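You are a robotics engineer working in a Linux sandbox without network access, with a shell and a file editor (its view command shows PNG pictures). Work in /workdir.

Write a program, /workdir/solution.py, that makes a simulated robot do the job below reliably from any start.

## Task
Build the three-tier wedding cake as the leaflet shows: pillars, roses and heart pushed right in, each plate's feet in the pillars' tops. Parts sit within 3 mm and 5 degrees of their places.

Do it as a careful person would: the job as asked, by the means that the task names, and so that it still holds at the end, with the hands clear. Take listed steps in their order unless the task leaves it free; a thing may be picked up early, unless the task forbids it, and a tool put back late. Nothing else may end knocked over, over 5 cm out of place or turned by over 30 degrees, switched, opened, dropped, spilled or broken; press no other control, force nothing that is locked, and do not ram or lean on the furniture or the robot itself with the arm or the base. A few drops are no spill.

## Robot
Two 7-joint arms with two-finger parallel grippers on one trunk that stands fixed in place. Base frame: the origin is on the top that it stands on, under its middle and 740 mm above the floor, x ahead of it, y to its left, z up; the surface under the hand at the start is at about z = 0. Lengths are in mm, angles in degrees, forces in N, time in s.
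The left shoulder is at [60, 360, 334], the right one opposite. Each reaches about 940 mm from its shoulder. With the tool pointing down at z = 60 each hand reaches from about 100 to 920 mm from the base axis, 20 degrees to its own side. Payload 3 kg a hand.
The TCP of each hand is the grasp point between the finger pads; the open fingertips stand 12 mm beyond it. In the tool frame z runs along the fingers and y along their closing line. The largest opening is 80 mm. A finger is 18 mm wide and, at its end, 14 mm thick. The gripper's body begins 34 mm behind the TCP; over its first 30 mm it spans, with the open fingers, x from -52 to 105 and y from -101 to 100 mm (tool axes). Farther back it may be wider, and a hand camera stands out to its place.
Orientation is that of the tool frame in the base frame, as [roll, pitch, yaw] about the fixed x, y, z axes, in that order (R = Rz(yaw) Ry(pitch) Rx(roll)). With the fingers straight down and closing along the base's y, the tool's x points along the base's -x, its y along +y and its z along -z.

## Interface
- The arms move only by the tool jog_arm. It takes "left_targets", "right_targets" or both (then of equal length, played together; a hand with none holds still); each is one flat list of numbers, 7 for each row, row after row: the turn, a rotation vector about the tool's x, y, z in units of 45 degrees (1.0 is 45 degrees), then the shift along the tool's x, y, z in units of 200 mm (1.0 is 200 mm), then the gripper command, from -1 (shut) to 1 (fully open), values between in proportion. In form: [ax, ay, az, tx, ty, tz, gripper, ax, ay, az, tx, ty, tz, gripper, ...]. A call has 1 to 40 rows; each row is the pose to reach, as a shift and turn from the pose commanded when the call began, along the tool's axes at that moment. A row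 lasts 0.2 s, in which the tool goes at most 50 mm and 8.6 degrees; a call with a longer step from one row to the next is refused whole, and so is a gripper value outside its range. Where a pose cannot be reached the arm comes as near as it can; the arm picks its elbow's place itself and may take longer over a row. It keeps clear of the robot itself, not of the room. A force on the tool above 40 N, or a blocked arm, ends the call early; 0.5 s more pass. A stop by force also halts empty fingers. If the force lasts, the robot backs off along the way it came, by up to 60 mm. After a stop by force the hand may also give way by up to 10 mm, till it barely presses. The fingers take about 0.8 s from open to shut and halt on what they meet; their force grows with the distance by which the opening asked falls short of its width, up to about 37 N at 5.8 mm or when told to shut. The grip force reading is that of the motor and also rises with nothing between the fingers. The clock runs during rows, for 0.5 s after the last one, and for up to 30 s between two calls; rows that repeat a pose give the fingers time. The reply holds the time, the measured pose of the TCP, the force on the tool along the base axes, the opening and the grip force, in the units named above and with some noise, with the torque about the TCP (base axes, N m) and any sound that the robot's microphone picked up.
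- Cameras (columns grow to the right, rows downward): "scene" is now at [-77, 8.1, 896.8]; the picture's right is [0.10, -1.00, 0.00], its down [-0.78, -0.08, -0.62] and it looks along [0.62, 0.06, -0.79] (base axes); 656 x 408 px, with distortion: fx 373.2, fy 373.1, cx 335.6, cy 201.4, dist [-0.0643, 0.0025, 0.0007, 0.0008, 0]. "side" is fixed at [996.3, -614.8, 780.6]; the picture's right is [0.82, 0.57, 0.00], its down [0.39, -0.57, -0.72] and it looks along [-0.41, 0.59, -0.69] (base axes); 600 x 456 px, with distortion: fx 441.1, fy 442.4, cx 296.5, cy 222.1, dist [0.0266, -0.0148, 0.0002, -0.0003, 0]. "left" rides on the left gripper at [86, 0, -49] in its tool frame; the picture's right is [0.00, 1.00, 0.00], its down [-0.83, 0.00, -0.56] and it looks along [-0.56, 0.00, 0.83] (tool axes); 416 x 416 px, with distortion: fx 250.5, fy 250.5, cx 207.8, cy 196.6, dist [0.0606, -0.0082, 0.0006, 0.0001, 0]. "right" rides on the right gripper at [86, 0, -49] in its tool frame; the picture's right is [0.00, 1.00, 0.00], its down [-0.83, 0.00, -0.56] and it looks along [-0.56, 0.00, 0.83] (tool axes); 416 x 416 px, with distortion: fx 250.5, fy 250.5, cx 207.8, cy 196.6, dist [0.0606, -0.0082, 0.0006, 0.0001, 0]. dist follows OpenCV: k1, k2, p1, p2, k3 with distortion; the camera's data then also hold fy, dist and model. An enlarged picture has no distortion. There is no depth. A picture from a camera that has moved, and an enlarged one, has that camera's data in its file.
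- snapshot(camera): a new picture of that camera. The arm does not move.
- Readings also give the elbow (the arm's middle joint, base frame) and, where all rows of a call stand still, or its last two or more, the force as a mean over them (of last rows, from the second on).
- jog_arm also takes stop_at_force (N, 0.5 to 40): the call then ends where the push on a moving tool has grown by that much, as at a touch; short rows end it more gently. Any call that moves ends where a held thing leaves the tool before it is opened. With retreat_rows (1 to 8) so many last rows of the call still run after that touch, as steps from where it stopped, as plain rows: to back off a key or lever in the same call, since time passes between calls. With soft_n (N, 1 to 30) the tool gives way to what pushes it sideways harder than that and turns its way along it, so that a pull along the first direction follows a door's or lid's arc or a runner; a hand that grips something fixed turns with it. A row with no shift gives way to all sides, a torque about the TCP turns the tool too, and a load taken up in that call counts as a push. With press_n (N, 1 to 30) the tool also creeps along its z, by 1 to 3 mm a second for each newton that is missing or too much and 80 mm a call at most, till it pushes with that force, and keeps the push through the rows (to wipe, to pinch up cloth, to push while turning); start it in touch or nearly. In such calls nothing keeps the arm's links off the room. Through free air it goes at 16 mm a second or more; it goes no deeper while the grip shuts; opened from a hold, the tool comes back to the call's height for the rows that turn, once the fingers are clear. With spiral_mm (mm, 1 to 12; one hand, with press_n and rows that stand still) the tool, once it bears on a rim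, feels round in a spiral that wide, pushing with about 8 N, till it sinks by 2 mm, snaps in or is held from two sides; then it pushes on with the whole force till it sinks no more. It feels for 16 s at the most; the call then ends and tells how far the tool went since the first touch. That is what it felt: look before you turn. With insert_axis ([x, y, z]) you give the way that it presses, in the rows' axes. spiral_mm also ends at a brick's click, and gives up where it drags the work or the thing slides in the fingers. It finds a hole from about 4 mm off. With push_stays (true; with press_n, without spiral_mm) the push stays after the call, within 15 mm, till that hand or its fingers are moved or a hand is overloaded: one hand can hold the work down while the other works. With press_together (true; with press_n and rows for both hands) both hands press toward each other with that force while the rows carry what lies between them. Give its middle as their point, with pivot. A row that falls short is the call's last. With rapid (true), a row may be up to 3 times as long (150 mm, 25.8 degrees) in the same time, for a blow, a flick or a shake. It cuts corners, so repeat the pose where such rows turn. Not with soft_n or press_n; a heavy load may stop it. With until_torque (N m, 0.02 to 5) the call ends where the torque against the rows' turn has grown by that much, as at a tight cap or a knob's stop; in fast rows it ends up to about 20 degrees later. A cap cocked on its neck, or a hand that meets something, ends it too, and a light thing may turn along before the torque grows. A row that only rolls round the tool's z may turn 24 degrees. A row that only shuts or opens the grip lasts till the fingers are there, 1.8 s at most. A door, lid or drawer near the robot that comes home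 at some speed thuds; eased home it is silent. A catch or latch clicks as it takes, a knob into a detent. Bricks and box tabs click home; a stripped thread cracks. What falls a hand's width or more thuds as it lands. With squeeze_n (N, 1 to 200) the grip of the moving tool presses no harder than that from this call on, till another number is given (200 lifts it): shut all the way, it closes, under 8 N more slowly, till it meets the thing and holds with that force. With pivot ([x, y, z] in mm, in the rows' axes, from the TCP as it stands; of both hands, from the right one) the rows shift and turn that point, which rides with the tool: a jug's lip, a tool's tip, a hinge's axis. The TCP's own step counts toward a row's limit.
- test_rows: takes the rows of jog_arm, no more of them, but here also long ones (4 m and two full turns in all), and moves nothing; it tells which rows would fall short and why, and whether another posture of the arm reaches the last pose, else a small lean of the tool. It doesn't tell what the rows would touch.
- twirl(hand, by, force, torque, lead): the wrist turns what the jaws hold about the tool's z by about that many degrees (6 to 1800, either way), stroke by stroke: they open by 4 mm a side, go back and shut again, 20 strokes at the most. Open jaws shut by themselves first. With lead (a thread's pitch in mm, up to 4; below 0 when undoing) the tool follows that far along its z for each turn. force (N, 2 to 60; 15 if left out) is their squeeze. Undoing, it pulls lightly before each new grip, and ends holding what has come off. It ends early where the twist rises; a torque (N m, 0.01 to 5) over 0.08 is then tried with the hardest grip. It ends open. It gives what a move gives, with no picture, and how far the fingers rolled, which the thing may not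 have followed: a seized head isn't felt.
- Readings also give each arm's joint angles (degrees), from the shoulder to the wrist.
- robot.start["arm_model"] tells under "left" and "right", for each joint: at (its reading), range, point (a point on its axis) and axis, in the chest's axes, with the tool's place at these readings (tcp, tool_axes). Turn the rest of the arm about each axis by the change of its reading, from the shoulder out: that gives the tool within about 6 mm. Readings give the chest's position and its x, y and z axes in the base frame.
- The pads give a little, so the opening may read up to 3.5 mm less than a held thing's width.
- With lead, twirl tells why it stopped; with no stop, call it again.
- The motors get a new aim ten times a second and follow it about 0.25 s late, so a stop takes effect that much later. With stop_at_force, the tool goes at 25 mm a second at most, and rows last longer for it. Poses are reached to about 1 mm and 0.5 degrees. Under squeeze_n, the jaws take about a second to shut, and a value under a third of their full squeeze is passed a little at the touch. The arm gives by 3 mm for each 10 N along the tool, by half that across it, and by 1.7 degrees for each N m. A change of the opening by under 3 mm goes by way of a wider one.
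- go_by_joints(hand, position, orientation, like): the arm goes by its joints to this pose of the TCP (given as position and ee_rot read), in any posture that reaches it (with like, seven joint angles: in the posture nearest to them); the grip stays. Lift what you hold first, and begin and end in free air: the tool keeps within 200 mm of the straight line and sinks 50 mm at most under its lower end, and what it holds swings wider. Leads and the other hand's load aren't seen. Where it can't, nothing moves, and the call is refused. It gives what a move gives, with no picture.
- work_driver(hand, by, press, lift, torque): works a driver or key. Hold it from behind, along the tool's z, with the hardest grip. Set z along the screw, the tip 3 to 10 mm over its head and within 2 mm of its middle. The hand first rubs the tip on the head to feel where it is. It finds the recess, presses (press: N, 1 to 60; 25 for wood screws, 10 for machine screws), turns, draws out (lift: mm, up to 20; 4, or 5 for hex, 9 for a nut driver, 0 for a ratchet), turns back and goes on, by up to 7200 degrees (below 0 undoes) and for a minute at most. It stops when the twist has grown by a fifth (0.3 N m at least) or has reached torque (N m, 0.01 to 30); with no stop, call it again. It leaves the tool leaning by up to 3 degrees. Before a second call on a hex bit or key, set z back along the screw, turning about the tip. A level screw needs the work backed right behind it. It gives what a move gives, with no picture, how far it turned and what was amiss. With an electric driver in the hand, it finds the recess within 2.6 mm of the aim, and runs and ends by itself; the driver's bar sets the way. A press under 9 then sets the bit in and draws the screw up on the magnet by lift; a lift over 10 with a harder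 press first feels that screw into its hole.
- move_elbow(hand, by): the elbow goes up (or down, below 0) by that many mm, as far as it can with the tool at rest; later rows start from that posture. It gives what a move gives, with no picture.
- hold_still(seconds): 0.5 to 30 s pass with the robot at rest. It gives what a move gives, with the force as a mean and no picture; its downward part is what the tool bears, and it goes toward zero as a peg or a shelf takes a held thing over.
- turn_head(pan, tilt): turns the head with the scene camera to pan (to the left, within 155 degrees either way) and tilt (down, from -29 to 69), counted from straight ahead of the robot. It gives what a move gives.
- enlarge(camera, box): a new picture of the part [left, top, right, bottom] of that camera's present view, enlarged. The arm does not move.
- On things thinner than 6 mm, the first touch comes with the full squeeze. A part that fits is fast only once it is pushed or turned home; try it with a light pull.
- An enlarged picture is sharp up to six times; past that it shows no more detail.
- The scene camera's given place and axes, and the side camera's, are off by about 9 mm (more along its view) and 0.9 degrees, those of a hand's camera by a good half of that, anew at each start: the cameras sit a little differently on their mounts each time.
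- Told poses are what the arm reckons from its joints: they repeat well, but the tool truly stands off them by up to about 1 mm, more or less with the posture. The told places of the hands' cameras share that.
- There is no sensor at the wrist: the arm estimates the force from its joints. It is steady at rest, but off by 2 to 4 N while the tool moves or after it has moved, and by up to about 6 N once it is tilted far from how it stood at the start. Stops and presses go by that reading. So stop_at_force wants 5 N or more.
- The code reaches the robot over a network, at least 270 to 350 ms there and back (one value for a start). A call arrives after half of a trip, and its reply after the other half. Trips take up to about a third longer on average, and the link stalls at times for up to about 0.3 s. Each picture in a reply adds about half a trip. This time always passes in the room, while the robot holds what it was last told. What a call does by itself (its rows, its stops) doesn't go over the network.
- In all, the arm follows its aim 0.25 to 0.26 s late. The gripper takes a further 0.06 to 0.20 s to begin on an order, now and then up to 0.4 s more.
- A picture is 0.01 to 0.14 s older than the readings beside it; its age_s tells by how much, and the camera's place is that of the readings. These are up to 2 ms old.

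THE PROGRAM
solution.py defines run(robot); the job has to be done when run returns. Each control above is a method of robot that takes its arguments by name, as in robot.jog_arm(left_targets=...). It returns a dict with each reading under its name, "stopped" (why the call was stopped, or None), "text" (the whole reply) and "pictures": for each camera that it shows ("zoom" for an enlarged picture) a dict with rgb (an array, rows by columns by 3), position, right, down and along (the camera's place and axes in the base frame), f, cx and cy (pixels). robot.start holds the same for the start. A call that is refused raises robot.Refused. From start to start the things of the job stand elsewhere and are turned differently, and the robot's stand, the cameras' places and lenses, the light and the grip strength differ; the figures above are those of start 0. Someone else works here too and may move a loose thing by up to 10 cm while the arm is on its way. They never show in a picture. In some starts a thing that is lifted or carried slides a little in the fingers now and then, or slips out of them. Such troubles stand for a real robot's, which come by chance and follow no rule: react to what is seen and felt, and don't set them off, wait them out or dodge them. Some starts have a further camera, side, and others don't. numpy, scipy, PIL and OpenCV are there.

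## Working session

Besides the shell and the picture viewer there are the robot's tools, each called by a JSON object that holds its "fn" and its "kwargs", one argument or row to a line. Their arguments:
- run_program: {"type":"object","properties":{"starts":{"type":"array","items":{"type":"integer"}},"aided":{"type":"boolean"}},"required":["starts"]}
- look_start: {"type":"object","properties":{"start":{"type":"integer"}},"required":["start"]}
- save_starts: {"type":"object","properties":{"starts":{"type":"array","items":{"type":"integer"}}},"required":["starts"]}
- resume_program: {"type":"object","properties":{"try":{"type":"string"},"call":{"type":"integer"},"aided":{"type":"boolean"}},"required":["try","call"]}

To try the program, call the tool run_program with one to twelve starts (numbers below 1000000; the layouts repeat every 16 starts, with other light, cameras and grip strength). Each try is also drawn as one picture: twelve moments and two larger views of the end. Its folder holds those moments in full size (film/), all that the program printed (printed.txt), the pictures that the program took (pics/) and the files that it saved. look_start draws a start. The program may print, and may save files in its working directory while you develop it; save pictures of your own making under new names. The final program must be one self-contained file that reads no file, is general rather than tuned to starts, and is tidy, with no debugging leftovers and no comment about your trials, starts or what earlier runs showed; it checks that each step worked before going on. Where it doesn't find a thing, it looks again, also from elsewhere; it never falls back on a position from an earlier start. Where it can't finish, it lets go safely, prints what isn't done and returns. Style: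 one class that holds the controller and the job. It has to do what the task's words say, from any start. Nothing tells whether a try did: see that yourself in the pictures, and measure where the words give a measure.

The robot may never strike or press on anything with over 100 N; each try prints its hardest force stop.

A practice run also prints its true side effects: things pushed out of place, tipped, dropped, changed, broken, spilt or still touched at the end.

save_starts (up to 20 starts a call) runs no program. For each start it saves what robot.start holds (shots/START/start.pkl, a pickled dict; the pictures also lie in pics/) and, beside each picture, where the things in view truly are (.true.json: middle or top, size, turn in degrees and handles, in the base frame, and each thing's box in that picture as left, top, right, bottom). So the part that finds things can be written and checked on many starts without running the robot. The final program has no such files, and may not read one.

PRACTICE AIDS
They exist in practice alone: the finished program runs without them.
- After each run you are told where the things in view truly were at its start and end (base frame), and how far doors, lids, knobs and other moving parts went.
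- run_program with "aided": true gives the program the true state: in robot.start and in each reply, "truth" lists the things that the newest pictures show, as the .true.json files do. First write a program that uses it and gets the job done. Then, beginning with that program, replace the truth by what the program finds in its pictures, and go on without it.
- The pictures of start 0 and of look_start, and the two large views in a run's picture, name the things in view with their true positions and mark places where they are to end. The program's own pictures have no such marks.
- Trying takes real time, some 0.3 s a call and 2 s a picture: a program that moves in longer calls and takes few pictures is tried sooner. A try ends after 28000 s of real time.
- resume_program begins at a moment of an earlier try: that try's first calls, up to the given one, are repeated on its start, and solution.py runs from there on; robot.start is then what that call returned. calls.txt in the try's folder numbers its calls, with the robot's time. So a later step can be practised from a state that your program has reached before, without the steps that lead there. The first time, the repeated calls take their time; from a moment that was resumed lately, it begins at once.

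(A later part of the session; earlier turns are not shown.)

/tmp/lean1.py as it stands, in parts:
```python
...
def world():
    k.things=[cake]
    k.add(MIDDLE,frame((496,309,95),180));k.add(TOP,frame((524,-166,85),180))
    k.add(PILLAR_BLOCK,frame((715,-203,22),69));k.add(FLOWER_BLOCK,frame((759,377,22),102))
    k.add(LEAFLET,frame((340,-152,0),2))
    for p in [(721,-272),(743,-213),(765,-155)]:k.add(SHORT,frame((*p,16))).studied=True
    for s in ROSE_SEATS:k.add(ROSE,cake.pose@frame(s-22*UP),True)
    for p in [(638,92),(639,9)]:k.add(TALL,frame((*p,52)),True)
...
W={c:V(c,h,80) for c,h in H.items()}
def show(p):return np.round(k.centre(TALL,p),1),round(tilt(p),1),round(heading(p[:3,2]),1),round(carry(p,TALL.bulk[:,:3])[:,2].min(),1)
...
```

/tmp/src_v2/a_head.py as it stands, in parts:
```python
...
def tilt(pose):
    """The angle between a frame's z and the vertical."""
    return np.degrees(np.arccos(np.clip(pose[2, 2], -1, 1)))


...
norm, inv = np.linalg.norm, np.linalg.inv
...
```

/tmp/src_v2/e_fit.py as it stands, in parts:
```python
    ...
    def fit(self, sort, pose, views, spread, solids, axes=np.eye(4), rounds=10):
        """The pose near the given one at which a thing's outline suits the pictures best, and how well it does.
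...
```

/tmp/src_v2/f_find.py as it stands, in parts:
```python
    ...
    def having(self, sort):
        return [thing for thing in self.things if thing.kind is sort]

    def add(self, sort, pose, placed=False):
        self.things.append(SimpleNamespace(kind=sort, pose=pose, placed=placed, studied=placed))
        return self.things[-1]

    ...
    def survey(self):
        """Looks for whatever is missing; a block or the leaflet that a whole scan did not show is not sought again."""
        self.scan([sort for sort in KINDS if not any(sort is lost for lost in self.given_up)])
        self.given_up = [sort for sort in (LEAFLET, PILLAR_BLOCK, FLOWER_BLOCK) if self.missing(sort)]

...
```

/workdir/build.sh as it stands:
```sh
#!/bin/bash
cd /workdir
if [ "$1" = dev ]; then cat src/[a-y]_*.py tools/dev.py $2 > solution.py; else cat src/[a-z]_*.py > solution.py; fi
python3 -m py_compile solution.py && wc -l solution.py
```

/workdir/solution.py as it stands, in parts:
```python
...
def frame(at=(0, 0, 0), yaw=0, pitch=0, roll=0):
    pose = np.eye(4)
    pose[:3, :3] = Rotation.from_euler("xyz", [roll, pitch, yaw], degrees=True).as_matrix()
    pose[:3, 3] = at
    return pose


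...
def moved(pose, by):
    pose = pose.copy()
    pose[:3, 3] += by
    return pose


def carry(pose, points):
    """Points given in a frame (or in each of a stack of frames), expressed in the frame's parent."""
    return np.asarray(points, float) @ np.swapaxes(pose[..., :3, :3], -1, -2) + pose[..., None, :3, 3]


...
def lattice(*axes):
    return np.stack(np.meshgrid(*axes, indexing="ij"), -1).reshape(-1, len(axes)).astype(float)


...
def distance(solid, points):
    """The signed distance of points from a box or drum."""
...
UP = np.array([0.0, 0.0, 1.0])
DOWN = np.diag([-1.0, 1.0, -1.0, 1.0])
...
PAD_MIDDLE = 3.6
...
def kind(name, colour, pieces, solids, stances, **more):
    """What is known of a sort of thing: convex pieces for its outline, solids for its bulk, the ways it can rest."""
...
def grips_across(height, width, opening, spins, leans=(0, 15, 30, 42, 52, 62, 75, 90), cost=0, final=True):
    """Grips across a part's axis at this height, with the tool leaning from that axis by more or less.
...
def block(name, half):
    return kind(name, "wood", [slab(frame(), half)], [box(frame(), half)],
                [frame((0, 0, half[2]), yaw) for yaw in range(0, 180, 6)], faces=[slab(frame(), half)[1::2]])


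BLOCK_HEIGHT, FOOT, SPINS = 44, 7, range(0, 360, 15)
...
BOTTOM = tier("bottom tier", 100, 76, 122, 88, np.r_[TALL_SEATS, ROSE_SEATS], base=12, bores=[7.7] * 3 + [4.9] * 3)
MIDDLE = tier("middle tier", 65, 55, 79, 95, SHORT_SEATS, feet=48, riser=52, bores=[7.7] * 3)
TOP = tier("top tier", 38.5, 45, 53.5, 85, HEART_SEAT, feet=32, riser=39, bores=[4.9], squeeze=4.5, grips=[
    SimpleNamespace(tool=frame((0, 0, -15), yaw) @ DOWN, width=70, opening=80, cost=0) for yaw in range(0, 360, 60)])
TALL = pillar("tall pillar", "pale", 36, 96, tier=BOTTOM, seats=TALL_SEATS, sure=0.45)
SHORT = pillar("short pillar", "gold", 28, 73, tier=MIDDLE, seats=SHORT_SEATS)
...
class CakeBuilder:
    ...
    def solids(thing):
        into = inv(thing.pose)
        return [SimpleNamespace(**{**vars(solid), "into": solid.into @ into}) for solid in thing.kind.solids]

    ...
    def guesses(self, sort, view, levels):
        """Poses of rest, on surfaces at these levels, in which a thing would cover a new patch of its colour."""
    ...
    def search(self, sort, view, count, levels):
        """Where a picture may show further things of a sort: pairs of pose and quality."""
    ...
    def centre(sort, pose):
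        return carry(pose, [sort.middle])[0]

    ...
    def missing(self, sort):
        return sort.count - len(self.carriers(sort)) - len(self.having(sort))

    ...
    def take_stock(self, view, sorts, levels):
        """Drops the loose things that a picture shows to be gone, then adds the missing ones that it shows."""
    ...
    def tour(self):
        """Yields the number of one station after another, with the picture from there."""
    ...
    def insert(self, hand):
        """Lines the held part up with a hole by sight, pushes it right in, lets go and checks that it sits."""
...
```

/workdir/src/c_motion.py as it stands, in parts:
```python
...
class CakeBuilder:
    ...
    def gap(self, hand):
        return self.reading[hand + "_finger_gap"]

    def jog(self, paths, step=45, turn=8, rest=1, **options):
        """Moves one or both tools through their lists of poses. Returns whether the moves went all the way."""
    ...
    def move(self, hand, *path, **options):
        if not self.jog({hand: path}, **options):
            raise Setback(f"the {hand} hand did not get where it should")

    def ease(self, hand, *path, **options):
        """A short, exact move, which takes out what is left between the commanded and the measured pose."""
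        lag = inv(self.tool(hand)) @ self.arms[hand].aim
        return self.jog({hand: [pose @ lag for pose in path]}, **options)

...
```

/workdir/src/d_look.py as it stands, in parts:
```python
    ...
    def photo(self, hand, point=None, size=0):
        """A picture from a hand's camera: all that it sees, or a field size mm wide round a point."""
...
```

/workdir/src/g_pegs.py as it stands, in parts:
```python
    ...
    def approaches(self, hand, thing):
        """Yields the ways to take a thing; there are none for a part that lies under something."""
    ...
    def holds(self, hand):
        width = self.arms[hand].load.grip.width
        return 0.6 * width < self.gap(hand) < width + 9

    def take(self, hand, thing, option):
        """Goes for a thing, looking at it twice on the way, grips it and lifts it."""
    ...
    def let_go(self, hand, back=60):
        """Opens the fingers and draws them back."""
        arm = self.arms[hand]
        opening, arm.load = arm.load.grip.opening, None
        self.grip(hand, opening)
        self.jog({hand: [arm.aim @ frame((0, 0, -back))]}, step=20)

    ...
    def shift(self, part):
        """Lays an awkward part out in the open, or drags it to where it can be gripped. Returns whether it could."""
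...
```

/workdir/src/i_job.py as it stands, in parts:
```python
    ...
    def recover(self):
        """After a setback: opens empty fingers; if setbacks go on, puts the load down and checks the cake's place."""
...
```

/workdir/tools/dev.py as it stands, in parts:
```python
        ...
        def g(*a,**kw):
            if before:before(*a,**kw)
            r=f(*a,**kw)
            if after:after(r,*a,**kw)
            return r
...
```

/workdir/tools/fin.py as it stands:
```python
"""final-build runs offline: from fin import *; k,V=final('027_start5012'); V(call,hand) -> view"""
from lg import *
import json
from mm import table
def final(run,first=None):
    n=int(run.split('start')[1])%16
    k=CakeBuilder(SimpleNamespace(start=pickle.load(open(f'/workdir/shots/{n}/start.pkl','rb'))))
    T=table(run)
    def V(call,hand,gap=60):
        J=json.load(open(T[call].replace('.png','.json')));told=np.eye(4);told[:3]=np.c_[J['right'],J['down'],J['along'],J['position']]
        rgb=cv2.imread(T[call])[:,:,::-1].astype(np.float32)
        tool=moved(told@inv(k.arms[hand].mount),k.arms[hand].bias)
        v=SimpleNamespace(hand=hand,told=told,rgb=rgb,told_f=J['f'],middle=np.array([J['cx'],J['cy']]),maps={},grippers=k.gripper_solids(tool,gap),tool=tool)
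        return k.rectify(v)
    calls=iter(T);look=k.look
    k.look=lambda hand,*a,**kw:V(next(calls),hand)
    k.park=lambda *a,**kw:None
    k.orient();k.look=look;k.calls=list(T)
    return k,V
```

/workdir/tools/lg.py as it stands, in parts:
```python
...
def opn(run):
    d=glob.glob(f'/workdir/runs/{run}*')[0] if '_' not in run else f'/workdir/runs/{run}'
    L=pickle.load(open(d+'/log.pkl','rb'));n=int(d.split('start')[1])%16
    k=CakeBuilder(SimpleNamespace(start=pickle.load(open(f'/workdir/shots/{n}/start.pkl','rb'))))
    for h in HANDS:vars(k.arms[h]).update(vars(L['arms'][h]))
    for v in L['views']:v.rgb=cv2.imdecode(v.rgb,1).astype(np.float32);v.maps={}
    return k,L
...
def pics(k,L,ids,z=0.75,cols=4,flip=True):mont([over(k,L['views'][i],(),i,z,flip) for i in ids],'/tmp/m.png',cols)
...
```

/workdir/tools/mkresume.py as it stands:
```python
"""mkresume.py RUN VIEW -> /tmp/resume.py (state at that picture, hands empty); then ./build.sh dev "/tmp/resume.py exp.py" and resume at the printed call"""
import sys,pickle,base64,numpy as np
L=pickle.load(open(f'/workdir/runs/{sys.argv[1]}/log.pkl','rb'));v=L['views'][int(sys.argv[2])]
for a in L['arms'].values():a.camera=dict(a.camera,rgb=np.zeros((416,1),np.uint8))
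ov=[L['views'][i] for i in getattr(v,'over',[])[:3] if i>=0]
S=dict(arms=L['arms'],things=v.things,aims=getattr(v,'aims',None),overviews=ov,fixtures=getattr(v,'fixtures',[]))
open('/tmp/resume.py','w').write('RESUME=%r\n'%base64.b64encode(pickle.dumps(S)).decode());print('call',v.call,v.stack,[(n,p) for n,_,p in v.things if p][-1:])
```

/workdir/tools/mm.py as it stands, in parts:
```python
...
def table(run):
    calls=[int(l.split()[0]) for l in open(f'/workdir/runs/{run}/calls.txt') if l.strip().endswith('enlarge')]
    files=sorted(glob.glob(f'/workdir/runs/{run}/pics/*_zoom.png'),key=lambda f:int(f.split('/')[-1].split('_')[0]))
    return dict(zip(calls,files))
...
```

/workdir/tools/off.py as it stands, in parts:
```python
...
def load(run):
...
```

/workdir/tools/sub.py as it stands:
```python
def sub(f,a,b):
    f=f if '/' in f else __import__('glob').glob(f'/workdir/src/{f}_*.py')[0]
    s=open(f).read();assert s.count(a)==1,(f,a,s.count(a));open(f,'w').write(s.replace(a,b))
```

```bash
cd /workdir && cat tools/sub.py && cat > /tmp/e1.py <<'E'
from sub import sub
sub('b','''def grips_across(height, width, opening, spins, leans=(0, 15, 30, 42, 52, 62, 75, 90), cost=0, final=True):
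    """Grips across a part's axis at this height, with the tool leaning from that axis by more or less.

    The part can be put in with the grips that have a family; those of one family differ only by a turn about it.
    """
    return [SimpleNamespace(tool=frame((0, 0, height), spin, lean) @ DOWN @ frame((0, 0, -depth)), width=width,
                            opening=opening, family=(lean, depth, width) if final else None,
                            cost=cost + 0.6 * min(abs(lean), 90) + 4 * (depth - PAD_MIDDLE))
            for spin, depth, lean in product(spins, (PAD_MIDDLE, 8), sorted({*leans, *np.negative(leans)}))]
''','''def grips_across(height, width, opening, spins, leans=(0, 15, 30, 42, 52, 62, 75, 90), cost=0, final=True, top=np.inf):
    """Grips across a part's axis at this height, or lower if the pads would reach over top, at various leans from it.

    The part can be put in with the grips that have a family; those of one family differ only by a turn about it.
    """
    grips = []
    for spin, depth, lean in product(spins, (PAD_MIDDLE, 8), sorted({*leans, *np.negative(leans)})):
        tool = frame((0, 0, 0), spin, lean) @ DOWN @ frame((0, 0, -depth))
        grips.append(SimpleNamespace(tool=moved(tool, min(height, top - carry(tool, PAD)[:, 2].max()) * UP),
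                                     width=width, opening=opening, family=(lean, depth, width) if final else None,
                                     cost=cost + 0.6 * min(abs(lean), 90) + 4 * (depth - PAD_MIDDLE)))
    return grips
''')
sub('b','''    grips = grips_across(height - 23, 17.5, 33, SPINS)
''','''    grips = grips_across(height - 23, 17.5, 33, SPINS, top=height - 11)
''')
sub('a','''PAD_MIDDLE = 3.6
''','''PAD, PAD_MIDDLE = lattice((-9, 9), [0], (-5, 12.3)), 3.6
''')
E
PYTHONPATH=$PYTHONPATH:tools python3 /tmp/e1.py; ./build.sh; python3 - <<'E'
import sys;sys.path.insert(0,'/workdir')
from solution import *
for S in (TALL,SHORT):
  print({g.family[:2]:round(float(carry(g.tool,[(0,0,g.family[1])])[0,2]-S.height),1) for g in S.grips if g.family and g.family[0]>=0})
E
PYTHONPATH=$PYTHONPATH:tools python3 tools/mkresume.py 028_start5012 74; grep -n "photo 74" -B2 -A6 runs/028_start5012/trace.txt | cut -c1-160
```

```text
def sub(f,a,b):
    f=f if '/' in f else __import__('glob').glob(f'/workdir/src/{f}_*.py')[0]
    s=open(f).read();assert s.count(a)==1,(f,a,s.count(a));open(f,'w').write(s.replace(a,b))
1783 solution.py
{(0, 3.6): -23.0, (15, 3.6): -23.0, (30, 3.6): -23.0, (42, 3.6): -23.4, (52, 3.6): -23.4, (62, 3.6): -23.0, (75, 3.6): -23.0, (90, 3.6): -23.0, (0, 8): -24.0, (15, 8): -25.9, (30, 8): -26.8, (42, 8): -26.7, (52, 8): -26.1, (62, 8): -25.0, (75, 8): -23.1, (90, 8): -23.0}
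{(0, 3.6): -23.0, (15, 3.6): -23.0, (30, 3.6): -23.0, (42, 3.6): -23.4, (52, 3.6): -23.4, (62, 3.6): -23.0, (75, 3.6): -23.0, (90, 3.6): -23.0, (0, 8): -24.0, (15, 8): -25.9, (30, 8): -26.8, (42, 8): -26.7, (52, 8): -26.1, (62, 8): -25.0, (75, 8): -23.1, (90, 8): -23.0}
call 184 ['persist', 'mount_part', 'insert', 'pictures'] [('tall pillar', np.True_)]
318-363/622 #182   . jog r 5 [639.5 140.7 188.1] t179.6 y150.0 lag [0.27 0.23] F [ 0.9  0.2 -1.3] gap 32.60 0.00 
319-363/624 #183   photo 73 right ['mount_part', 'insert', 'pictures']
320:363/625 #184   photo 74 left ['mount_part', 'insert', 'pictures']
321-363/626 #184  offset right None
322-363/626 #184  offset left None
323-363/626 #184  fit 60 check_part tall pillar [73, 74] q 0.33 [639.9 140.7  51.7] t0.4 y29.8 d [ 0.7 -0.9 -0.3] a0.4
324-363/626 #184 ADD tall pillar [639.2 141.6  52. ] t0.0 y29.8 placed
325-363/627 #184 TAKE right tall pillar [ 689.6 -289.6   14.7] t90.9 y0.8 None slope 10.04 room 8.74
326-371/636 #185   . jog r 22 [ 756.6 -278.2  190.4] t170.0 y-89.2 lag [0.64 0.29] F [ 0.4  0.  -0.5] gap 70.70 0.00 
```

```bash
cd /workdir && cat > /tmp/x.py <<'E'
def DEV(k):
    h='right';arm=k.arms[h]
    k.add(TALL,frame((639.2,141.6,52)),True)
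    part=[t for t in k.having(TALL) if not t.placed and tilt(t.pose)>45][0]
    k.shift(part)
    TALL.grips=[g for g in TALL.grips if g.width>50]
    for n,sq in enumerate([12,25,6,12,25,6,12,25,6]):
        TALL.squeeze=sq
        try:
            k.survey()
            part=[t for t in k.having(TALL) if not t.placed and tilt(t.pose)>45][0]
            o=next(k.approaches(h,part))
            k.take(h,part,o)
            home=moved(arm.aim,-61*UP);t0=k.reading['time_s'];g=k.gap(h)
            def at(dx,dy,dz,yaw):
                p=frame(yaw=yaw)@home;p[:3,3]=home[:3,3]+(dx,dy,dz);return p
            ok=True
            for i in range(4):
                ok=k.jog({h:[at(0,0,150,0),at(40,-30,130,35),at(-40,30,100,-35),at(0,0,40,0),at(0,0,150,0),at(-40,30,100,-20),at(0,0,60,0)]})
                if not ok:break
            print(n,'squeeze',sq,'slope',round(o.slope),'gap',g,k.gap(h),'held',round(k.reading['time_s']-t0),'ok' if ok else k.stopped)
            if k.holds(h):
                k.move(h,moved(home,20*UP));k.ease(h,moved(home,1*UP),step=3,stop_at_force=6)
                k.let_go(h);k.add(TALL,part.pose)
            else:k.let_go(h,back=0)
        except Setback as e:
            print(n,sq,'setback',e);k.recover()
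E
./build.sh dev "/tmp/resume.py /tmp/x.py"
```

```text
1883 solution.py
```

{"fn": "resume_program", "kwargs": {
  "try": "028_start5012",
  "call": 184,
  "aided": true
}}

```text
start 5012: the program ran to its end; ended at 711 s after 142 calls; force stops 0; side effects: none; picture: runs/045_start5012/film.png
truly, at the start (base frame, mm): middle cake tier middle [519.0, 349.0, 62.0], turned 124.0 degrees; top cake tier middle [579.0, -197.0, 57.0], turned 90.0 degrees; heart topper middle [701.0, 542.0, 60.0], turned 98.0 degrees; tall white pillar middle [738.0, -289.0, 13.0], turned 91.0 degrees; short gold pillar middle [787.0, -323.0, 37.0], turned 114.0 degrees; sugar rose middle [727.0, 351.0, 47.0], turned 98.0 degrees; tall white pillar middle [727.0, -162.0, 56.0], turned 103.0 degrees; short gold pillar middle [786.0, -149.0, 53.0], turned 103.0 degrees; sugar rose middle [718.0, 415.0, 47.0], turned 98.0 degrees; tall white pillar middle [713.0, -100.0, 56.0], turned 103.0 degrees; short gold pillar middle [772.0, -87.0, 53.0], turned 103.0 degrees; sugar rose middle [710.0, 478.0, 47.0], turned 98.0 degrees; wedding cake leaflet middle [362.0, -259.0, 133.0], turned 91.0 degrees; narrow wooden riser middle [579.0, -197.0, 18.0], turned 90.0 degrees; bottom cake tier middle [615.0, 100.0, 44.0], turned 90.0 degrees; flower block middle [714.0, 446.0, 22.0], turned 98.0 degrees
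truly, at the end (base frame, mm): middle cake tier middle [519.0, 349.0, 62.0], turned 124.0 degrees; top cake tier middle [579.0, -197.0, 57.0], turned 90.0 degrees; heart topper middle [701.0, 541.0, 60.0], turned 98.0 degrees; tall white pillar middle [599.0, -399.0, 13.0], turned 179.0 degrees; short gold pillar middle [787.0, -323.0, 37.0], turned 114.0 degrees; sugar rose middle [694.0, 100.0, 91.0], turned 83.0 degrees; tall white pillar middle [639.0, 141.0, 100.0], turned 133.0 degrees; short gold pillar middle [786.0, -149.0, 53.0], turned 103.0 degrees; sugar rose middle [575.0, 31.0, 91.0], turned 53.0 degrees; tall white pillar middle [639.0, 59.0, 100.0], turned 119.0 degrees; short gold pillar middle [772.0, -87.0, 53.0], turned 103.0 degrees; sugar rose middle [576.0, 168.0, 91.0], turned 73.0 degrees; pillar block middle [756.0, -155.0, 22.0], turned 103.0 degrees; narrow wooden riser middle [579.0, -197.0, 18.0], turned 90.0 degrees; bottom cake tier middle [615.0, 100.0, 44.0], turned 90.0 degrees; wedding cake leaflet middle [362.0, -259.0, 133.0], turned 91.0 degrees
0 squeeze 12 slope 2 gap 59.5 21.4 held 4 stopped in row 12 (right hand): the held thing left the tool; the commanded pose is now the measured one
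1 squeeze 25 slope 1 gap 59.2 59.2 held 28 ok
2 squeeze 6 slope 2 gap 59.8 23.0 held 25 stopped in row 8 (right hand): the held thing left the tool; the commanded pose is now the measured one
3 squeeze 12 slope 2 gap 59.5 20.8 held 20 stopped in row 19 (right hand): the held thing left the tool; the commanded pose is now the measured one
Traceback (most recent call last):
  File "solution.py", line 1851, in run
    DEV(k) if 'DEV' in globals() else k.build()
    ~~~^^^
  File "solution.py", line 1867, in DEV
    part=[t for t in k.having(TALL) if not t.placed and tilt(t.pose)>45][0]
         ~~~~~~~~~~~~~~~~~~~~~~~~~~~~~~~~~~~~~~~~~~~~~~~~~~~~~~~~~~~~~~~^^^
IndexError: list index out of range
```

```bash
cd /workdir; grep -v "photo" runs/045_start5012/trace.txt | cut -c1-190 | tail -48
```

```text
590/270 #97   . jog r 7 [ 606.9 -411.6  189.6] t178.7 y-164.1 lag [0.92 0.51] F [0.  1.1 0.7] gap 71.00 0.00 
592/271 #98   . jog r 2 [ 606.7 -410.9  151.5] t178.7 y-164.2 lag [1.37 0.45] F [ 0.2  0.2 -0.3] gap 71.00 0.00 
592/272 #99  fit 46 refit tall pillar [20] q 0.92 [ 589.3 -346.6   15.8] t91.7 y-74.3 d [-0.3 -0.2  0. ] a0.1
594/273 #100   . jog r 3 [ 607.9 -412.3   76.9] t178.3 y-164.2 lag [0.88 0.53] F [1.2 1.  0.4] gap 71.00 0.10 
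594/274 #101  fit 47 refit tall pillar [20, 21] q 0.89 [ 589.4 -346.4   15.4] t92.0 y-74.2 d [ 0.1  0.2 -0.4] a1.9
596/276 #102   . jog r 2 [ 608.  -411.9   51.1] t177.8 y-164.7 lag [0.55 0.16] F [-0.1  0.   1.1] gap 71.00 0.10 
598/278 #103   . jog r 7 [ 607.9 -410.4   31.1] t177.8 y-164.2 lag [0.34 0.2 ] F [1.7 0.5 1.5] gap 71.00 0.30 
600/281 #104   . jog r 4 [ 607.8 -410.7   31.1] t178.1 y-164.3 lag [0.6  0.28] F [1.7 0.  1.6] gap 59.50 11.10 
605/286 #106   . jog r 3 [ 607.4 -410.4   91.9] t178.1 y-164.2 lag [0.66 0.25] F [ 0.5  0.  -1.4] gap 59.50 11.50 
612/295 #107   . jog r 31 [ 607.4 -410.4   91.2] t178.1 y-163.8 lag [0.52 0.44] F [0.3 0.6 0. ] gap 59.50 11.90 
619/304 #108   . jog r 31 [ 607.  -410.4   90.7] t178.2 y-163.7 lag [1.07 0.62] F [2.  0.5 0.3] gap 59.50 11.70 
624/310 #109   . jog r 31 [ 575.3 -386.5  118.4] t178.1 y167.9 lag [48.49 27.93] F [1.1 0.3 1.8] gap 41.90 0.00 STOP stopped in row 19 (right hand): the held thing left the tool; the command
627/312 #111   . jog r 1 [ 575.2 -386.6  118. ] t178.1 y167.9 lag [0.24 0.  ] F [1.  0.1 1.7] gap 70.70 0.10 
628/313 #112   . jog r 2 [ 575.2 -386.6  118. ] t178.1 y167.9 lag [0.24 0.  ] F [0.9 0.5 1.4] gap 70.70 0.00 
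632/316 #113   . jog r 15 [ 654.9 -227.2  385.7] t145.4 y120.8 lag [0.55 0.17] F [ 0.7  0.  -1.9] gap 70.70 0.10 
632/320 #115  fit 53 take_stock tall pillar [23] q 0.18 [ 604.2 -450.6   12.9] t90.4 y96.6 d [-1.6 -1.  -0.6] a1.6
632/321 #116  fit 54 take_stock tall pillar [24] q 0.12 [ 522.4 -433.2   20.2] t98.5 y-84.1 d [ 1.6 -3.3  6.7] a7.5
632/322 #117  fit 55 take_stock tall pillar [25] q 0.10 [ 600.2 -381.8    0. ] t0.0 y0.0 d [-1.9  9.9  0. ] a0.0
632/323 #118  fit 56 take_stock tall pillar [26] q 0.05 [ 525.9 -530.8    7.4] t84.2 y88.0 d [-1.4 -0.8 -6.1] a7.7
640/326 #119   . jog l 15 [621.2 253.8 396.9] t146.3 y89.9 lag [0.44 0.28] F [ 0.  -1.7  0.4] gap 32.60 0.00 
640/330 #121  fit 60 take_stock tall pillar [28] q 0.02 [814.7  33.5  10. ] t87.2 y112.9 d [ 1.2  3.  -3.5] a4.8
652/338 #122   . jog r 40 [ 483.  -286.9  413.1] t172.5 y-72.3 lag [0.61 0.22] F [ 0.9  0.9 -0.2] gap 70.70 0.00 
653/339 #123   . jog r 4 [ 471.1 -292.5  412.5] t170.5 y-59.5 lag [0.85 0.1 ] F [0.8 0.4 1.6] gap 70.70 0.20 
658/344 #125   . jog l 12 [680.2 104.9 337.2] t146.0 y30.0 lag [1.26 0.18] F [-1.1  1.6  1.3] gap 32.60 0.20 
658/362 #127  fit 66 take_stock tall pillar [31] q 0.03 [653.6 -67.5  16.1] t93.9 y-129.5 d [ 3.2 -4.   2.6] a5.7
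658/363 #128  fit 67 take_stock tall pillar [32] q 0.03 [ 593.5 -148.1    7.1] t84.1 y55.0 d [ 5.4 -2.4 -6.4] a10.0
673/365 #129   . jog l 11 [437.9  89.8 337. ] t146.3 y60.2 lag [0.64 0.25] F [ 0.2  1.4 -1.2] gap 32.60 0.10 
673/374 #130  park left
686/384 #131   . jog l 25 [340.6 530.4 420.6] t180.0 y179.6 lag [0.93 0.4 ] F [-1.5 -0.7 -1. ] gap 32.60 0.00 
690/386 #132   . jog r 13 [680.1 -69.1 326. ] t145.5 y-29.1 lag [1.02 0.22] F [-0.4 -0.4 -0.2] gap 70.70 0.10 
690/398 #134  fit 75 take_stock tall pillar [35] q 0.55 [769.4 -87.7   8. ] t0.0 y0.0 d [-1.1  0.4  0. ] a0.0
690/398 #134 ADD tall pillar [769.4 -87.7   8. ] t0.0 y0.0 
699/401 #135   . jog r 9 [435.1 -53.  326.5] t145.5 y-59.1 lag [1.27 0.22] F [ 1.3 -0.5  0. ] gap 70.70 0.10 
699/405 #137  fit 79 take_stock short pillar [37] q 0.34 [748.7 -87.6  44. ] t0.0 y0.0 d [-1.3  1.3  0. ] a0.0
699/405 #137 ADD short pillar [748.7 -87.6  44. ] t0.0 y0.0 
705/407 #138   . jog r 13 [ 747.4 -117.5  253.6] t170.3 y-89.4 lag [0.68 0.31] F [1.5 0.  0.5] gap 70.70 0.10 
707/409 #139   . go_ r 0 [ 747.  -118.   252.9] t170.5 y-89.4 lag [0.54 0.1 ] F [ 0.6  1.1 -0.3] gap 70.70 0.10 
710/413 #141   . jog r 10 [ 707.1 -100.7  250.1] t175.6 y-159.3 lag [0.58 0.23] F [ 2.3  0.9 -0.1] gap 70.70 0.00 
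710/414 #142  fit 80 study pillar block [38, 39] q 0.77 [ 756.1 -156.6   22. ] t0.0 y102.2 d [-1.  -1.9  0. ] a0.1
710/414 #142  fit 81 study short pillar [38, 39] q 0.61 [ 785.3 -149.2   16. ] t0.0 y0.0 d [-0.   0.1  0. ] a0.0
710/414 #142  fit 82 study tall pillar [38, 39] q 0.00 [771.2 -88.7   8. ] t0.0 y0.0 d [ 1.8 -1.   0. ] a0.0
710/415 #142  fit 83 study short pillar [38, 39] q 0.26 [771.8 -87.5  16.8] t0.0 y0.0 d [ 23.1   0.1 -27.2] a0.0
710/415 #142  fit 84 study short pillar [38, 39] q 0.25 [771.8 -88.1  16.1] t0.7 y-4.4 d [ 0.  -0.5 -0.6] a4.5
710/415 #142  fit 85 study short pillar [38, 39] q 0.25 [772.1 -87.4  16.1] t0.0 y0.0 d [ 0.  -0.1  0.1] a0.0
710/415 #142  fit 86 study short pillar [38, 39] q 0.25 [771.8 -88.1  15.8] t0.7 y-0.9 d [-0.3 -0.6 -0.3] a1.1
710/415 #142  fit 87 study short pillar [38, 39] q 0.25 [772.1 -87.5  16.1] t0.0 y0.0 d [0.1 0.2 0.1] a0.0
710/415 #142  fit 88 study short pillar [38, 39] q 0.25 [772.  -88.1  15.6] t0.8 y0.6 d [-0.1 -0.7 -0.5] a1.0
710/415 #142 END MB 198 cpu 43.28
```

```bash
cd /workdir && PYTHONPATH=$PYTHONPATH:tools python3 -c "
from lg import *
k,L=opn('045_start5012');pics(k,L,[22,23,25,29,34,35,38,39],z=0.9,cols=4,flip=False)"
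```

```text
(no output)
```

View /tmp/m.png

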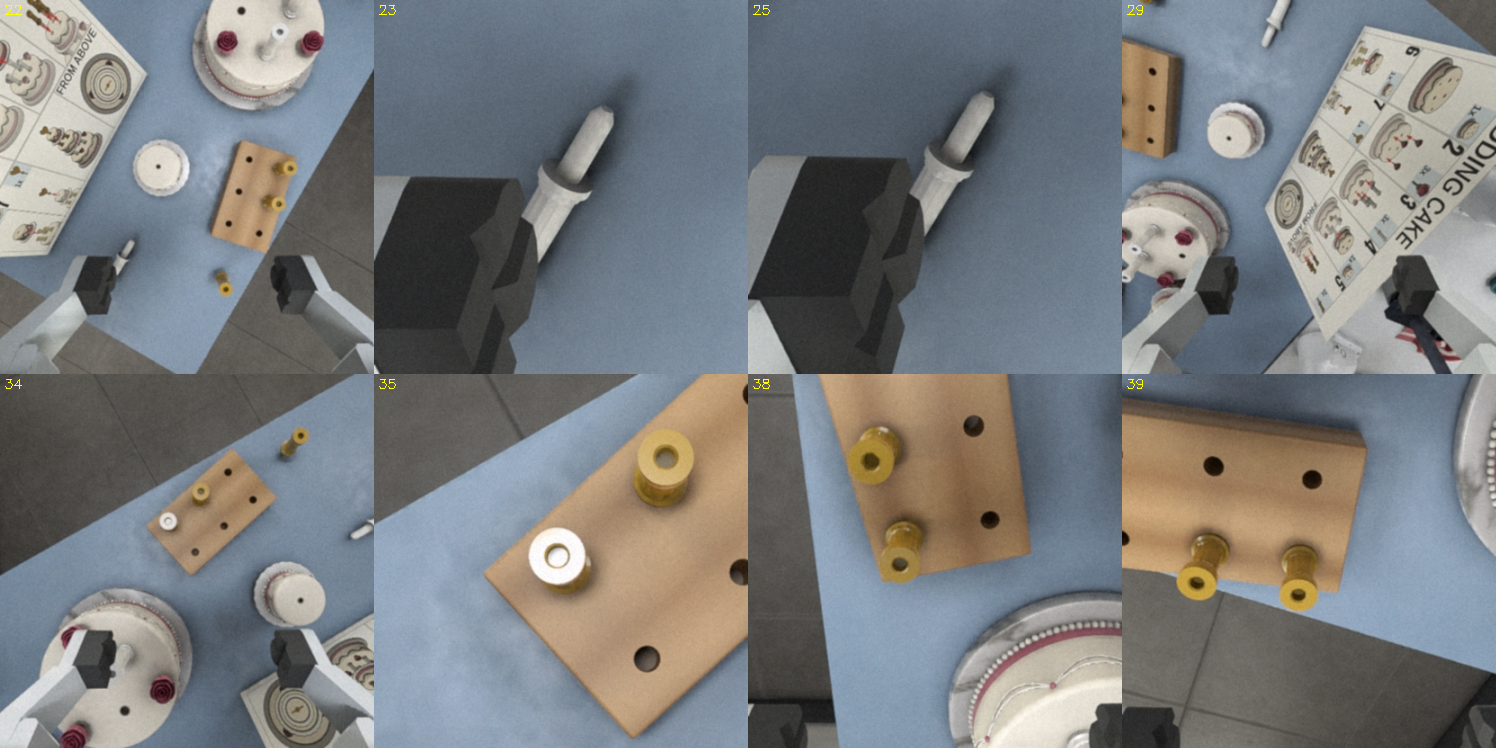

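```bash
cd /workdir && cat > /tmp/e2.py <<'E'
from sub import sub
sub('b','''    more = {"faces": [], "grips": [], "count": 1, "sure": 0.3, "slender": 5, "round": False, "peg": 0, **more}
''','''    more = {"faces": [], "grips": [], "leanings": [], "count": 1, "sure": 0.3, "slender": 5, "round": False, "peg": 0,
            **more}
''')
sub('b','''    """A part with a peg: it stands in its block or on its tip, or it lies with its tip at a height and a slope."""
''','''    """A part with a peg: it stands in its block or on its tip, or it lies with its tip at a height and a slope.

    After a fall it may also lean on something, with one end on the table.
    """
''')
sub('b','''    return kind(name, colour, pieces, solids, stances, peg=peg, **more)
''','''    leanings = [frame((0, 0, -carry(frame(roll=slope), np.concatenate(pieces))[:, 2].min()), yaw, 0, slope)
                for slope, yaw in product((48, 68, 112), range(0, 360, 12))]
    return kind(name, colour, pieces, solids, stances, peg=peg, leanings=leanings, **more)
''')
sub('e','''    def guesses(self, sort, view, levels):
''','''    def guesses(self, sort, view, levels, stances):
''')
sub('e','''product(levels, sort.stances if len(pixels) else [])''','''product(levels, stances if len(pixels) else [])''')
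sub('e','''    def search(self, sort, view, count, levels):
''','''    def search(self, sort, view, count, levels, stances):
''')
sub('e','''self.guesses(sort, view, levels):
''','''self.guesses(sort, view, levels, stances):
''')
sub('f','''SimpleNamespace(kind=sort, pose=pose, placed=placed, studied=placed))''','''SimpleNamespace(kind=sort, pose=pose, placed=placed, studied=placed, doubtful=False))''')
sub('f','''    def take_stock(self, view, sorts, levels):
        """Drops the loose things that a picture shows to be gone, then adds the missing ones that it shows."""
''','''    def take_stock(self, view, sorts, levels, thorough):
        """Drops the loose things that a picture shows to be gone, then adds the missing ones that it shows.

        A thorough search also takes in parts that lean, and what it finds is doubtful until seen from other sides.
        """
''')
sub('f','''            hits = self.search(sort, view, self.missing(sort), levels if sort.peg else (0,))
''','''            hits = self.search(sort, view, self.missing(sort), levels if sort.peg else (0,), sort.stances)
            hits += self.search(sort, view, 1, (0,), sort.leanings) if thorough else []
''')
sub('f','''                    if mark > sort.sure:
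                        self.add(sort, pose)
''','''                    if mark > sort.sure:
                        self.add(sort, pose).doubtful = thorough
''')
sub('f','''        for number, view in self.tour() if any(map(self.missing, sorts)) else []:
            tops = {round(thing.pose[2, 3]) for sort in (BOTTOM, MIDDLE, TOP) for thing in self.having(sort)}
            self.take_stock(view, sorts, (0, 12, BLOCK_HEIGHT, *tops) if number > 2 else (0,))
            self.overviews[number], view.maps = view, {}
            if not any(map(self.missing, sorts)):
                break
        blocks = [solid for thing in self.things if thing.kind.colour == "wood" for solid in self.solids(thing)]
        for part in [thing for thing in self.things if thing.kind.peg and not thing.studied]:
            if tilt(part.pose) > 1 or all(distance(solid, part.pose[None, :3, 3])[0] > -5 for solid in blocks):
                self.study(part)

    def study(self, part):
        """Makes out, from two sides, how a part that is out of its block lies, and what is next to it."""
''','''        again = bool(self.overviews)
        for number, view in self.tour() if any(map(self.missing, sorts)) else []:
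            tops = {round(thing.pose[2, 3]) for sort in (BOTTOM, MIDDLE, TOP) for thing in self.having(sort)}
            self.take_stock(view, sorts, (0, 12, BLOCK_HEIGHT, *tops) if number > 2 else (0,), again or number > 2)
            self.overviews[number], view.maps = view, {}
            if not any(map(self.missing, sorts)):
                self.study_strays()
                if not any(map(self.missing, sorts)):
                    break
        self.study_strays()

    def study_strays(self):
        """Takes a closer look at every new part that is doubtful or does not stand in a block."""
        blocks = [solid for thing in self.things if thing.kind.colour == "wood" for solid in self.solids(thing)]
        for part in [thing for thing in self.things if thing.kind.peg and not thing.studied]:
            outside = all(distance(solid, part.pose[None, :3, 3])[0] > -5 for solid in blocks)
            if part.doubtful or outside or tilt(part.pose) > 1:
                self.study(part)

    def study(self, part):
        """Makes out, from two sides, whether a part is there, how it rests and what is next to it."""
''')
sub('f','''        hits = [hit for view in views for hit in self.search(sort, view, 1, {0, level if level > 8 else 0})]
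        best = sort.sure, None
        for pose in [part.pose] + [pose for pose, _ in sorted(hits, key=lambda hit: -hit[1])[:5]]:
''','''        starts, best = [part.pose], (sort.sure, None)
        for levels, stances, count in ({0, level if level > 8 else 0}, sort.stances, 5), ((0,), sort.leanings, 3):
            hits = [hit for view in views for hit in self.search(sort, view, 1, levels, stances)]
            starts += [pose for pose, _ in sorted(hits, key=lambda hit: -hit[1])[:count]]
        for pose in starts:
''')
E
PYTHONPATH=$PYTHONPATH:tools python3 /tmp/e2.py; ./build.sh; grep -n "self.search(\|self.guesses(\|take_stock(" solution.py; awk 'length>120' solution.py
cat > /tmp/lean3.py <<'E'
import sys;sys.path.insert(0,'/tmp')
from lean1 import *
for pair in ((234,237),(260,264),(286,289)):
    world();part=k.add(TALL,frame((640,-107,13.5),45,0,91));part.pose=moved(part.pose,np.array([672.4,-138.4,12.3])-k.centre(TALL,part.pose))
    it=iter(pair);k.look=lambda *a,**kw:W[next(it)]
    t=time.time();k.study(part);print(pair,round(time.time()-t,1),[show(x.pose) for x in k.having(TALL) if not x.placed])
E
PYTHONPATH=$PYTHONPATH:tools python3 /tmp/lean3.py
```

```text
1803 solution.py
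954:        for pose in self.guesses(sort, view, levels, stances):
989:    def take_stock(self, view, sorts, levels, thorough):
1000:            hits = self.search(sort, view, self.missing(sort), levels if sort.peg else (0,), sort.stances)
1001:            hits += self.search(sort, view, 1, (0,), sort.leanings) if thorough else []
1041:            self.take_stock(view, sorts, (0, 12, BLOCK_HEIGHT, *tops) if number > 2 else (0,), again or number > 2)
1073:            hits = [hit for view in views for hit in self.search(sort, view, 1, levels, stances)]
[615.16  50.1   88.  ] 179.89099492955197 [array([ 0.53, -0.57,  0.56]), array([-0.53,  0.57,  0.01])]
(234, 237) 2.1 [(array([ 658.3, -106.9,   32.6]), np.float64(55.1), np.float64(-20.8), np.float64(0.6))]
(260, 264) 2.0 [(array([ 658.1, -106.9,   33. ]), np.float64(54.8), np.float64(-21.1), np.float64(0.8))]
(286, 289) 1.9 [(array([ 658.1, -107. ,   32.7]), np.float64(54.9), np.float64(-21.1), np.float64(0.6))]
```

```bash
cd /workdir && cat > /tmp/x.py <<'E'
def DEV(k):
    h='right';arm=k.arms[h]
    k.add(TALL,frame((639.2,141.6,52)),True)
    part=[t for t in k.having(TALL) if not t.placed and tilt(t.pose)>45][0]
    TALL.squeeze=25
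    k.shift(part)
    TALL.grips=[g for g in TALL.grips if g.width>50]
    for n,sq in enumerate([25,200,12,25,200,12,25,200]):
        TALL.squeeze=sq
        try:
            k.survey()
            part=[t for t in k.having(TALL) if not t.placed and tilt(t.pose)>45][0]
            o=next(k.approaches(h,part))
            k.take(h,part,o)
            home=moved(arm.aim,-61*UP);t0=k.reading['time_s'];g=k.gap(h);drift=[]
            def at(dx,dy,dz,yaw):
                p=frame(yaw=yaw)@home;p[:3,3]=home[:3,3]+(dx,dy,dz);return p
            def look():
                t=k.tool(h);e=t@arm.load.grasp;v=k.photo(h,k.centre(TALL,e),150)
                p,m=k.fit(TALL,e,[v],(2,1,2,3,3,3),[],t,rounds=12)
                drift.append((carry(inv(t)@p,[66*UP])[0].round(1).tolist(),round(m,2)))
            ok=True;look()
            for i in range(6):
                ok=k.jog({h:[at(0,0,110,0),at(40,-30,100,35),at(-40,30,80,-35),at(0,0,30,0),at(0,0,110,0),at(-40,30,80,-20),at(0,0,60,0)]})
                if not ok:break
                if i%2:look()
            print(n,'squeeze',sq,'slope',round(o.slope),'gap',g,k.gap(h),'held',round(k.reading['time_s']-t0),'ok' if ok else k.stopped[:60],drift)
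            if ok:
                k.move(h,moved(home,20*UP));k.ease(h,moved(home,1*UP),step=3,stop_at_force=6)
                k.let_go(h);k.add(TALL,part.pose)
            else:k.let_go(h,back=0)
        except (Setback,IndexError,StopIteration) as e:
            print(n,sq,'setback',repr(e));k.recover()
E
./build.sh dev "/tmp/resume.py /tmp/x.py"
```

```text
1909 solution.py
```

{"fn": "resume_program", "kwargs": {
  "try": "028_start5012",
  "call": 184,
  "aided": true
}}

```text
start 5012: the program ran to its end; ended at 964 s after 238 calls; force stops 0; side effects: none; picture: runs/046_start5012/film.png
truly, at the start (base frame, mm): middle cake tier middle [519.0, 349.0, 62.0], turned 124.0 degrees; top cake tier middle [579.0, -197.0, 57.0], turned 90.0 degrees; heart topper middle [701.0, 542.0, 60.0], turned 98.0 degrees; tall white pillar middle [738.0, -289.0, 13.0], turned 91.0 degrees; short gold pillar middle [787.0, -323.0, 37.0], turned 114.0 degrees; sugar rose middle [727.0, 351.0, 47.0], turned 98.0 degrees; tall white pillar middle [727.0, -162.0, 56.0], turned 103.0 degrees; short gold pillar middle [786.0, -149.0, 53.0], turned 103.0 degrees; sugar rose middle [718.0, 415.0, 47.0], turned 98.0 degrees; tall white pillar middle [713.0, -100.0, 56.0], turned 103.0 degrees; short gold pillar middle [772.0, -87.0, 53.0], turned 103.0 degrees; sugar rose middle [710.0, 478.0, 47.0], turned 98.0 degrees; wedding cake leaflet middle [362.0, -259.0, 133.0], turned 91.0 degrees; narrow wooden riser middle [579.0, -197.0, 18.0], turned 90.0 degrees; bottom cake tier middle [615.0, 100.0, 44.0], turned 90.0 degrees; flower block middle [714.0, 446.0, 22.0], turned 98.0 degrees
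truly, at the end (base frame, mm): middle cake tier middle [519.0, 349.0, 62.0], turned 124.0 degrees; top cake tier middle [579.0, -197.0, 57.0], turned 90.0 degrees; heart topper middle [701.0, 541.0, 60.0], turned 98.0 degrees; tall white pillar middle [513.0, -451.0, 13.0], turned 27.0 degrees; short gold pillar middle [787.0, -323.0, 37.0], turned 114.0 degrees; sugar rose middle [694.0, 100.0, 91.0], turned 83.0 degrees; tall white pillar middle [639.0, 141.0, 100.0], turned 133.0 degrees; short gold pillar middle [786.0, -149.0, 53.0], turned 103.0 degrees; sugar rose middle [575.0, 31.0, 91.0], turned 53.0 degrees; tall white pillar middle [639.0, 59.0, 100.0], turned 119.0 degrees; short gold pillar middle [772.0, -87.0, 53.0], turned 103.0 degrees; sugar rose middle [576.0, 168.0, 91.0], turned 73.0 degrees; wedding cake leaflet middle [362.0, -259.0, 133.0], turned 91.0 degrees; narrow wooden riser middle [579.0, -197.0, 18.0], turned 90.0 degrees; pillar block middle [756.0, -155.0, 22.0], turned 103.0 degrees
0 squeeze 25 slope 2 gap 59.2 0.0 held 20 stopped in row 13 (right hand): the held thing left the tool [([-0.9, 0.7, 18.4], 0.81), ([-1.3, 1.1, 18.7], 0.81)]
1 squeeze 200 slope 2 gap 58.9 0.0 held 5 stopped in row 11 (right hand): the held thing left the tool [([0.1, 0.5, 18.8], 0.85)]
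2 squeeze 12 slope 3 gap 59.5 59.5 held 43 ok [([0.5, 0.5, 17.9], 0.8), ([0.1, 0.2, 17.8], 0.77), ([0.2, 0.1, 18.0], 0.73), ([0.4, 0.4, 17.9], 0.79)]
3 squeeze 25 slope 2 gap 59.2 0.0 held 25 stopped in row 6 (right hand): the held thing left the tool; [([0.4, -0.1, 18.9], 0.78), ([-0.6, 0.3, 18.5], 0.8)]
4 squeeze 200 slope 3 gap 58.9 58.9 held 43 ok [([-0.5, 0.3, 19.3], 0.81), ([-0.3, 0.2, 19.2], 0.81), ([-0.3, 0.2, 18.9], 0.81), ([-0.5, 0.5, 19.3], 0.82)]
5 squeeze 12 slope 2 gap 59.5 59.5 held 43 ok [([-0.6, 0.5, 18.2], 0.78), ([-0.4, 0.8, 21.2], 0.8), ([-0.6, 0.8, 21.3], 0.79), ([-1.1, 1.0, 21.0], 0.8)]
6 squeeze 25 slope 2 gap 59.2 0.0 held 29 stopped in row 27 (right hand): the held thing left the tool [([-0.0, 0.6, 18.8], 0.78), ([-0.1, 0.4, 18.8], 0.81)]
7 squeeze 200 slope 2 gap 58.9 0.0 held 29 stopped in row 25 (right hand): the held thing left the tool [([0.0, 0.5, 18.1], 0.71), ([0.0, 0.6, 18.4], 0.71)]
```

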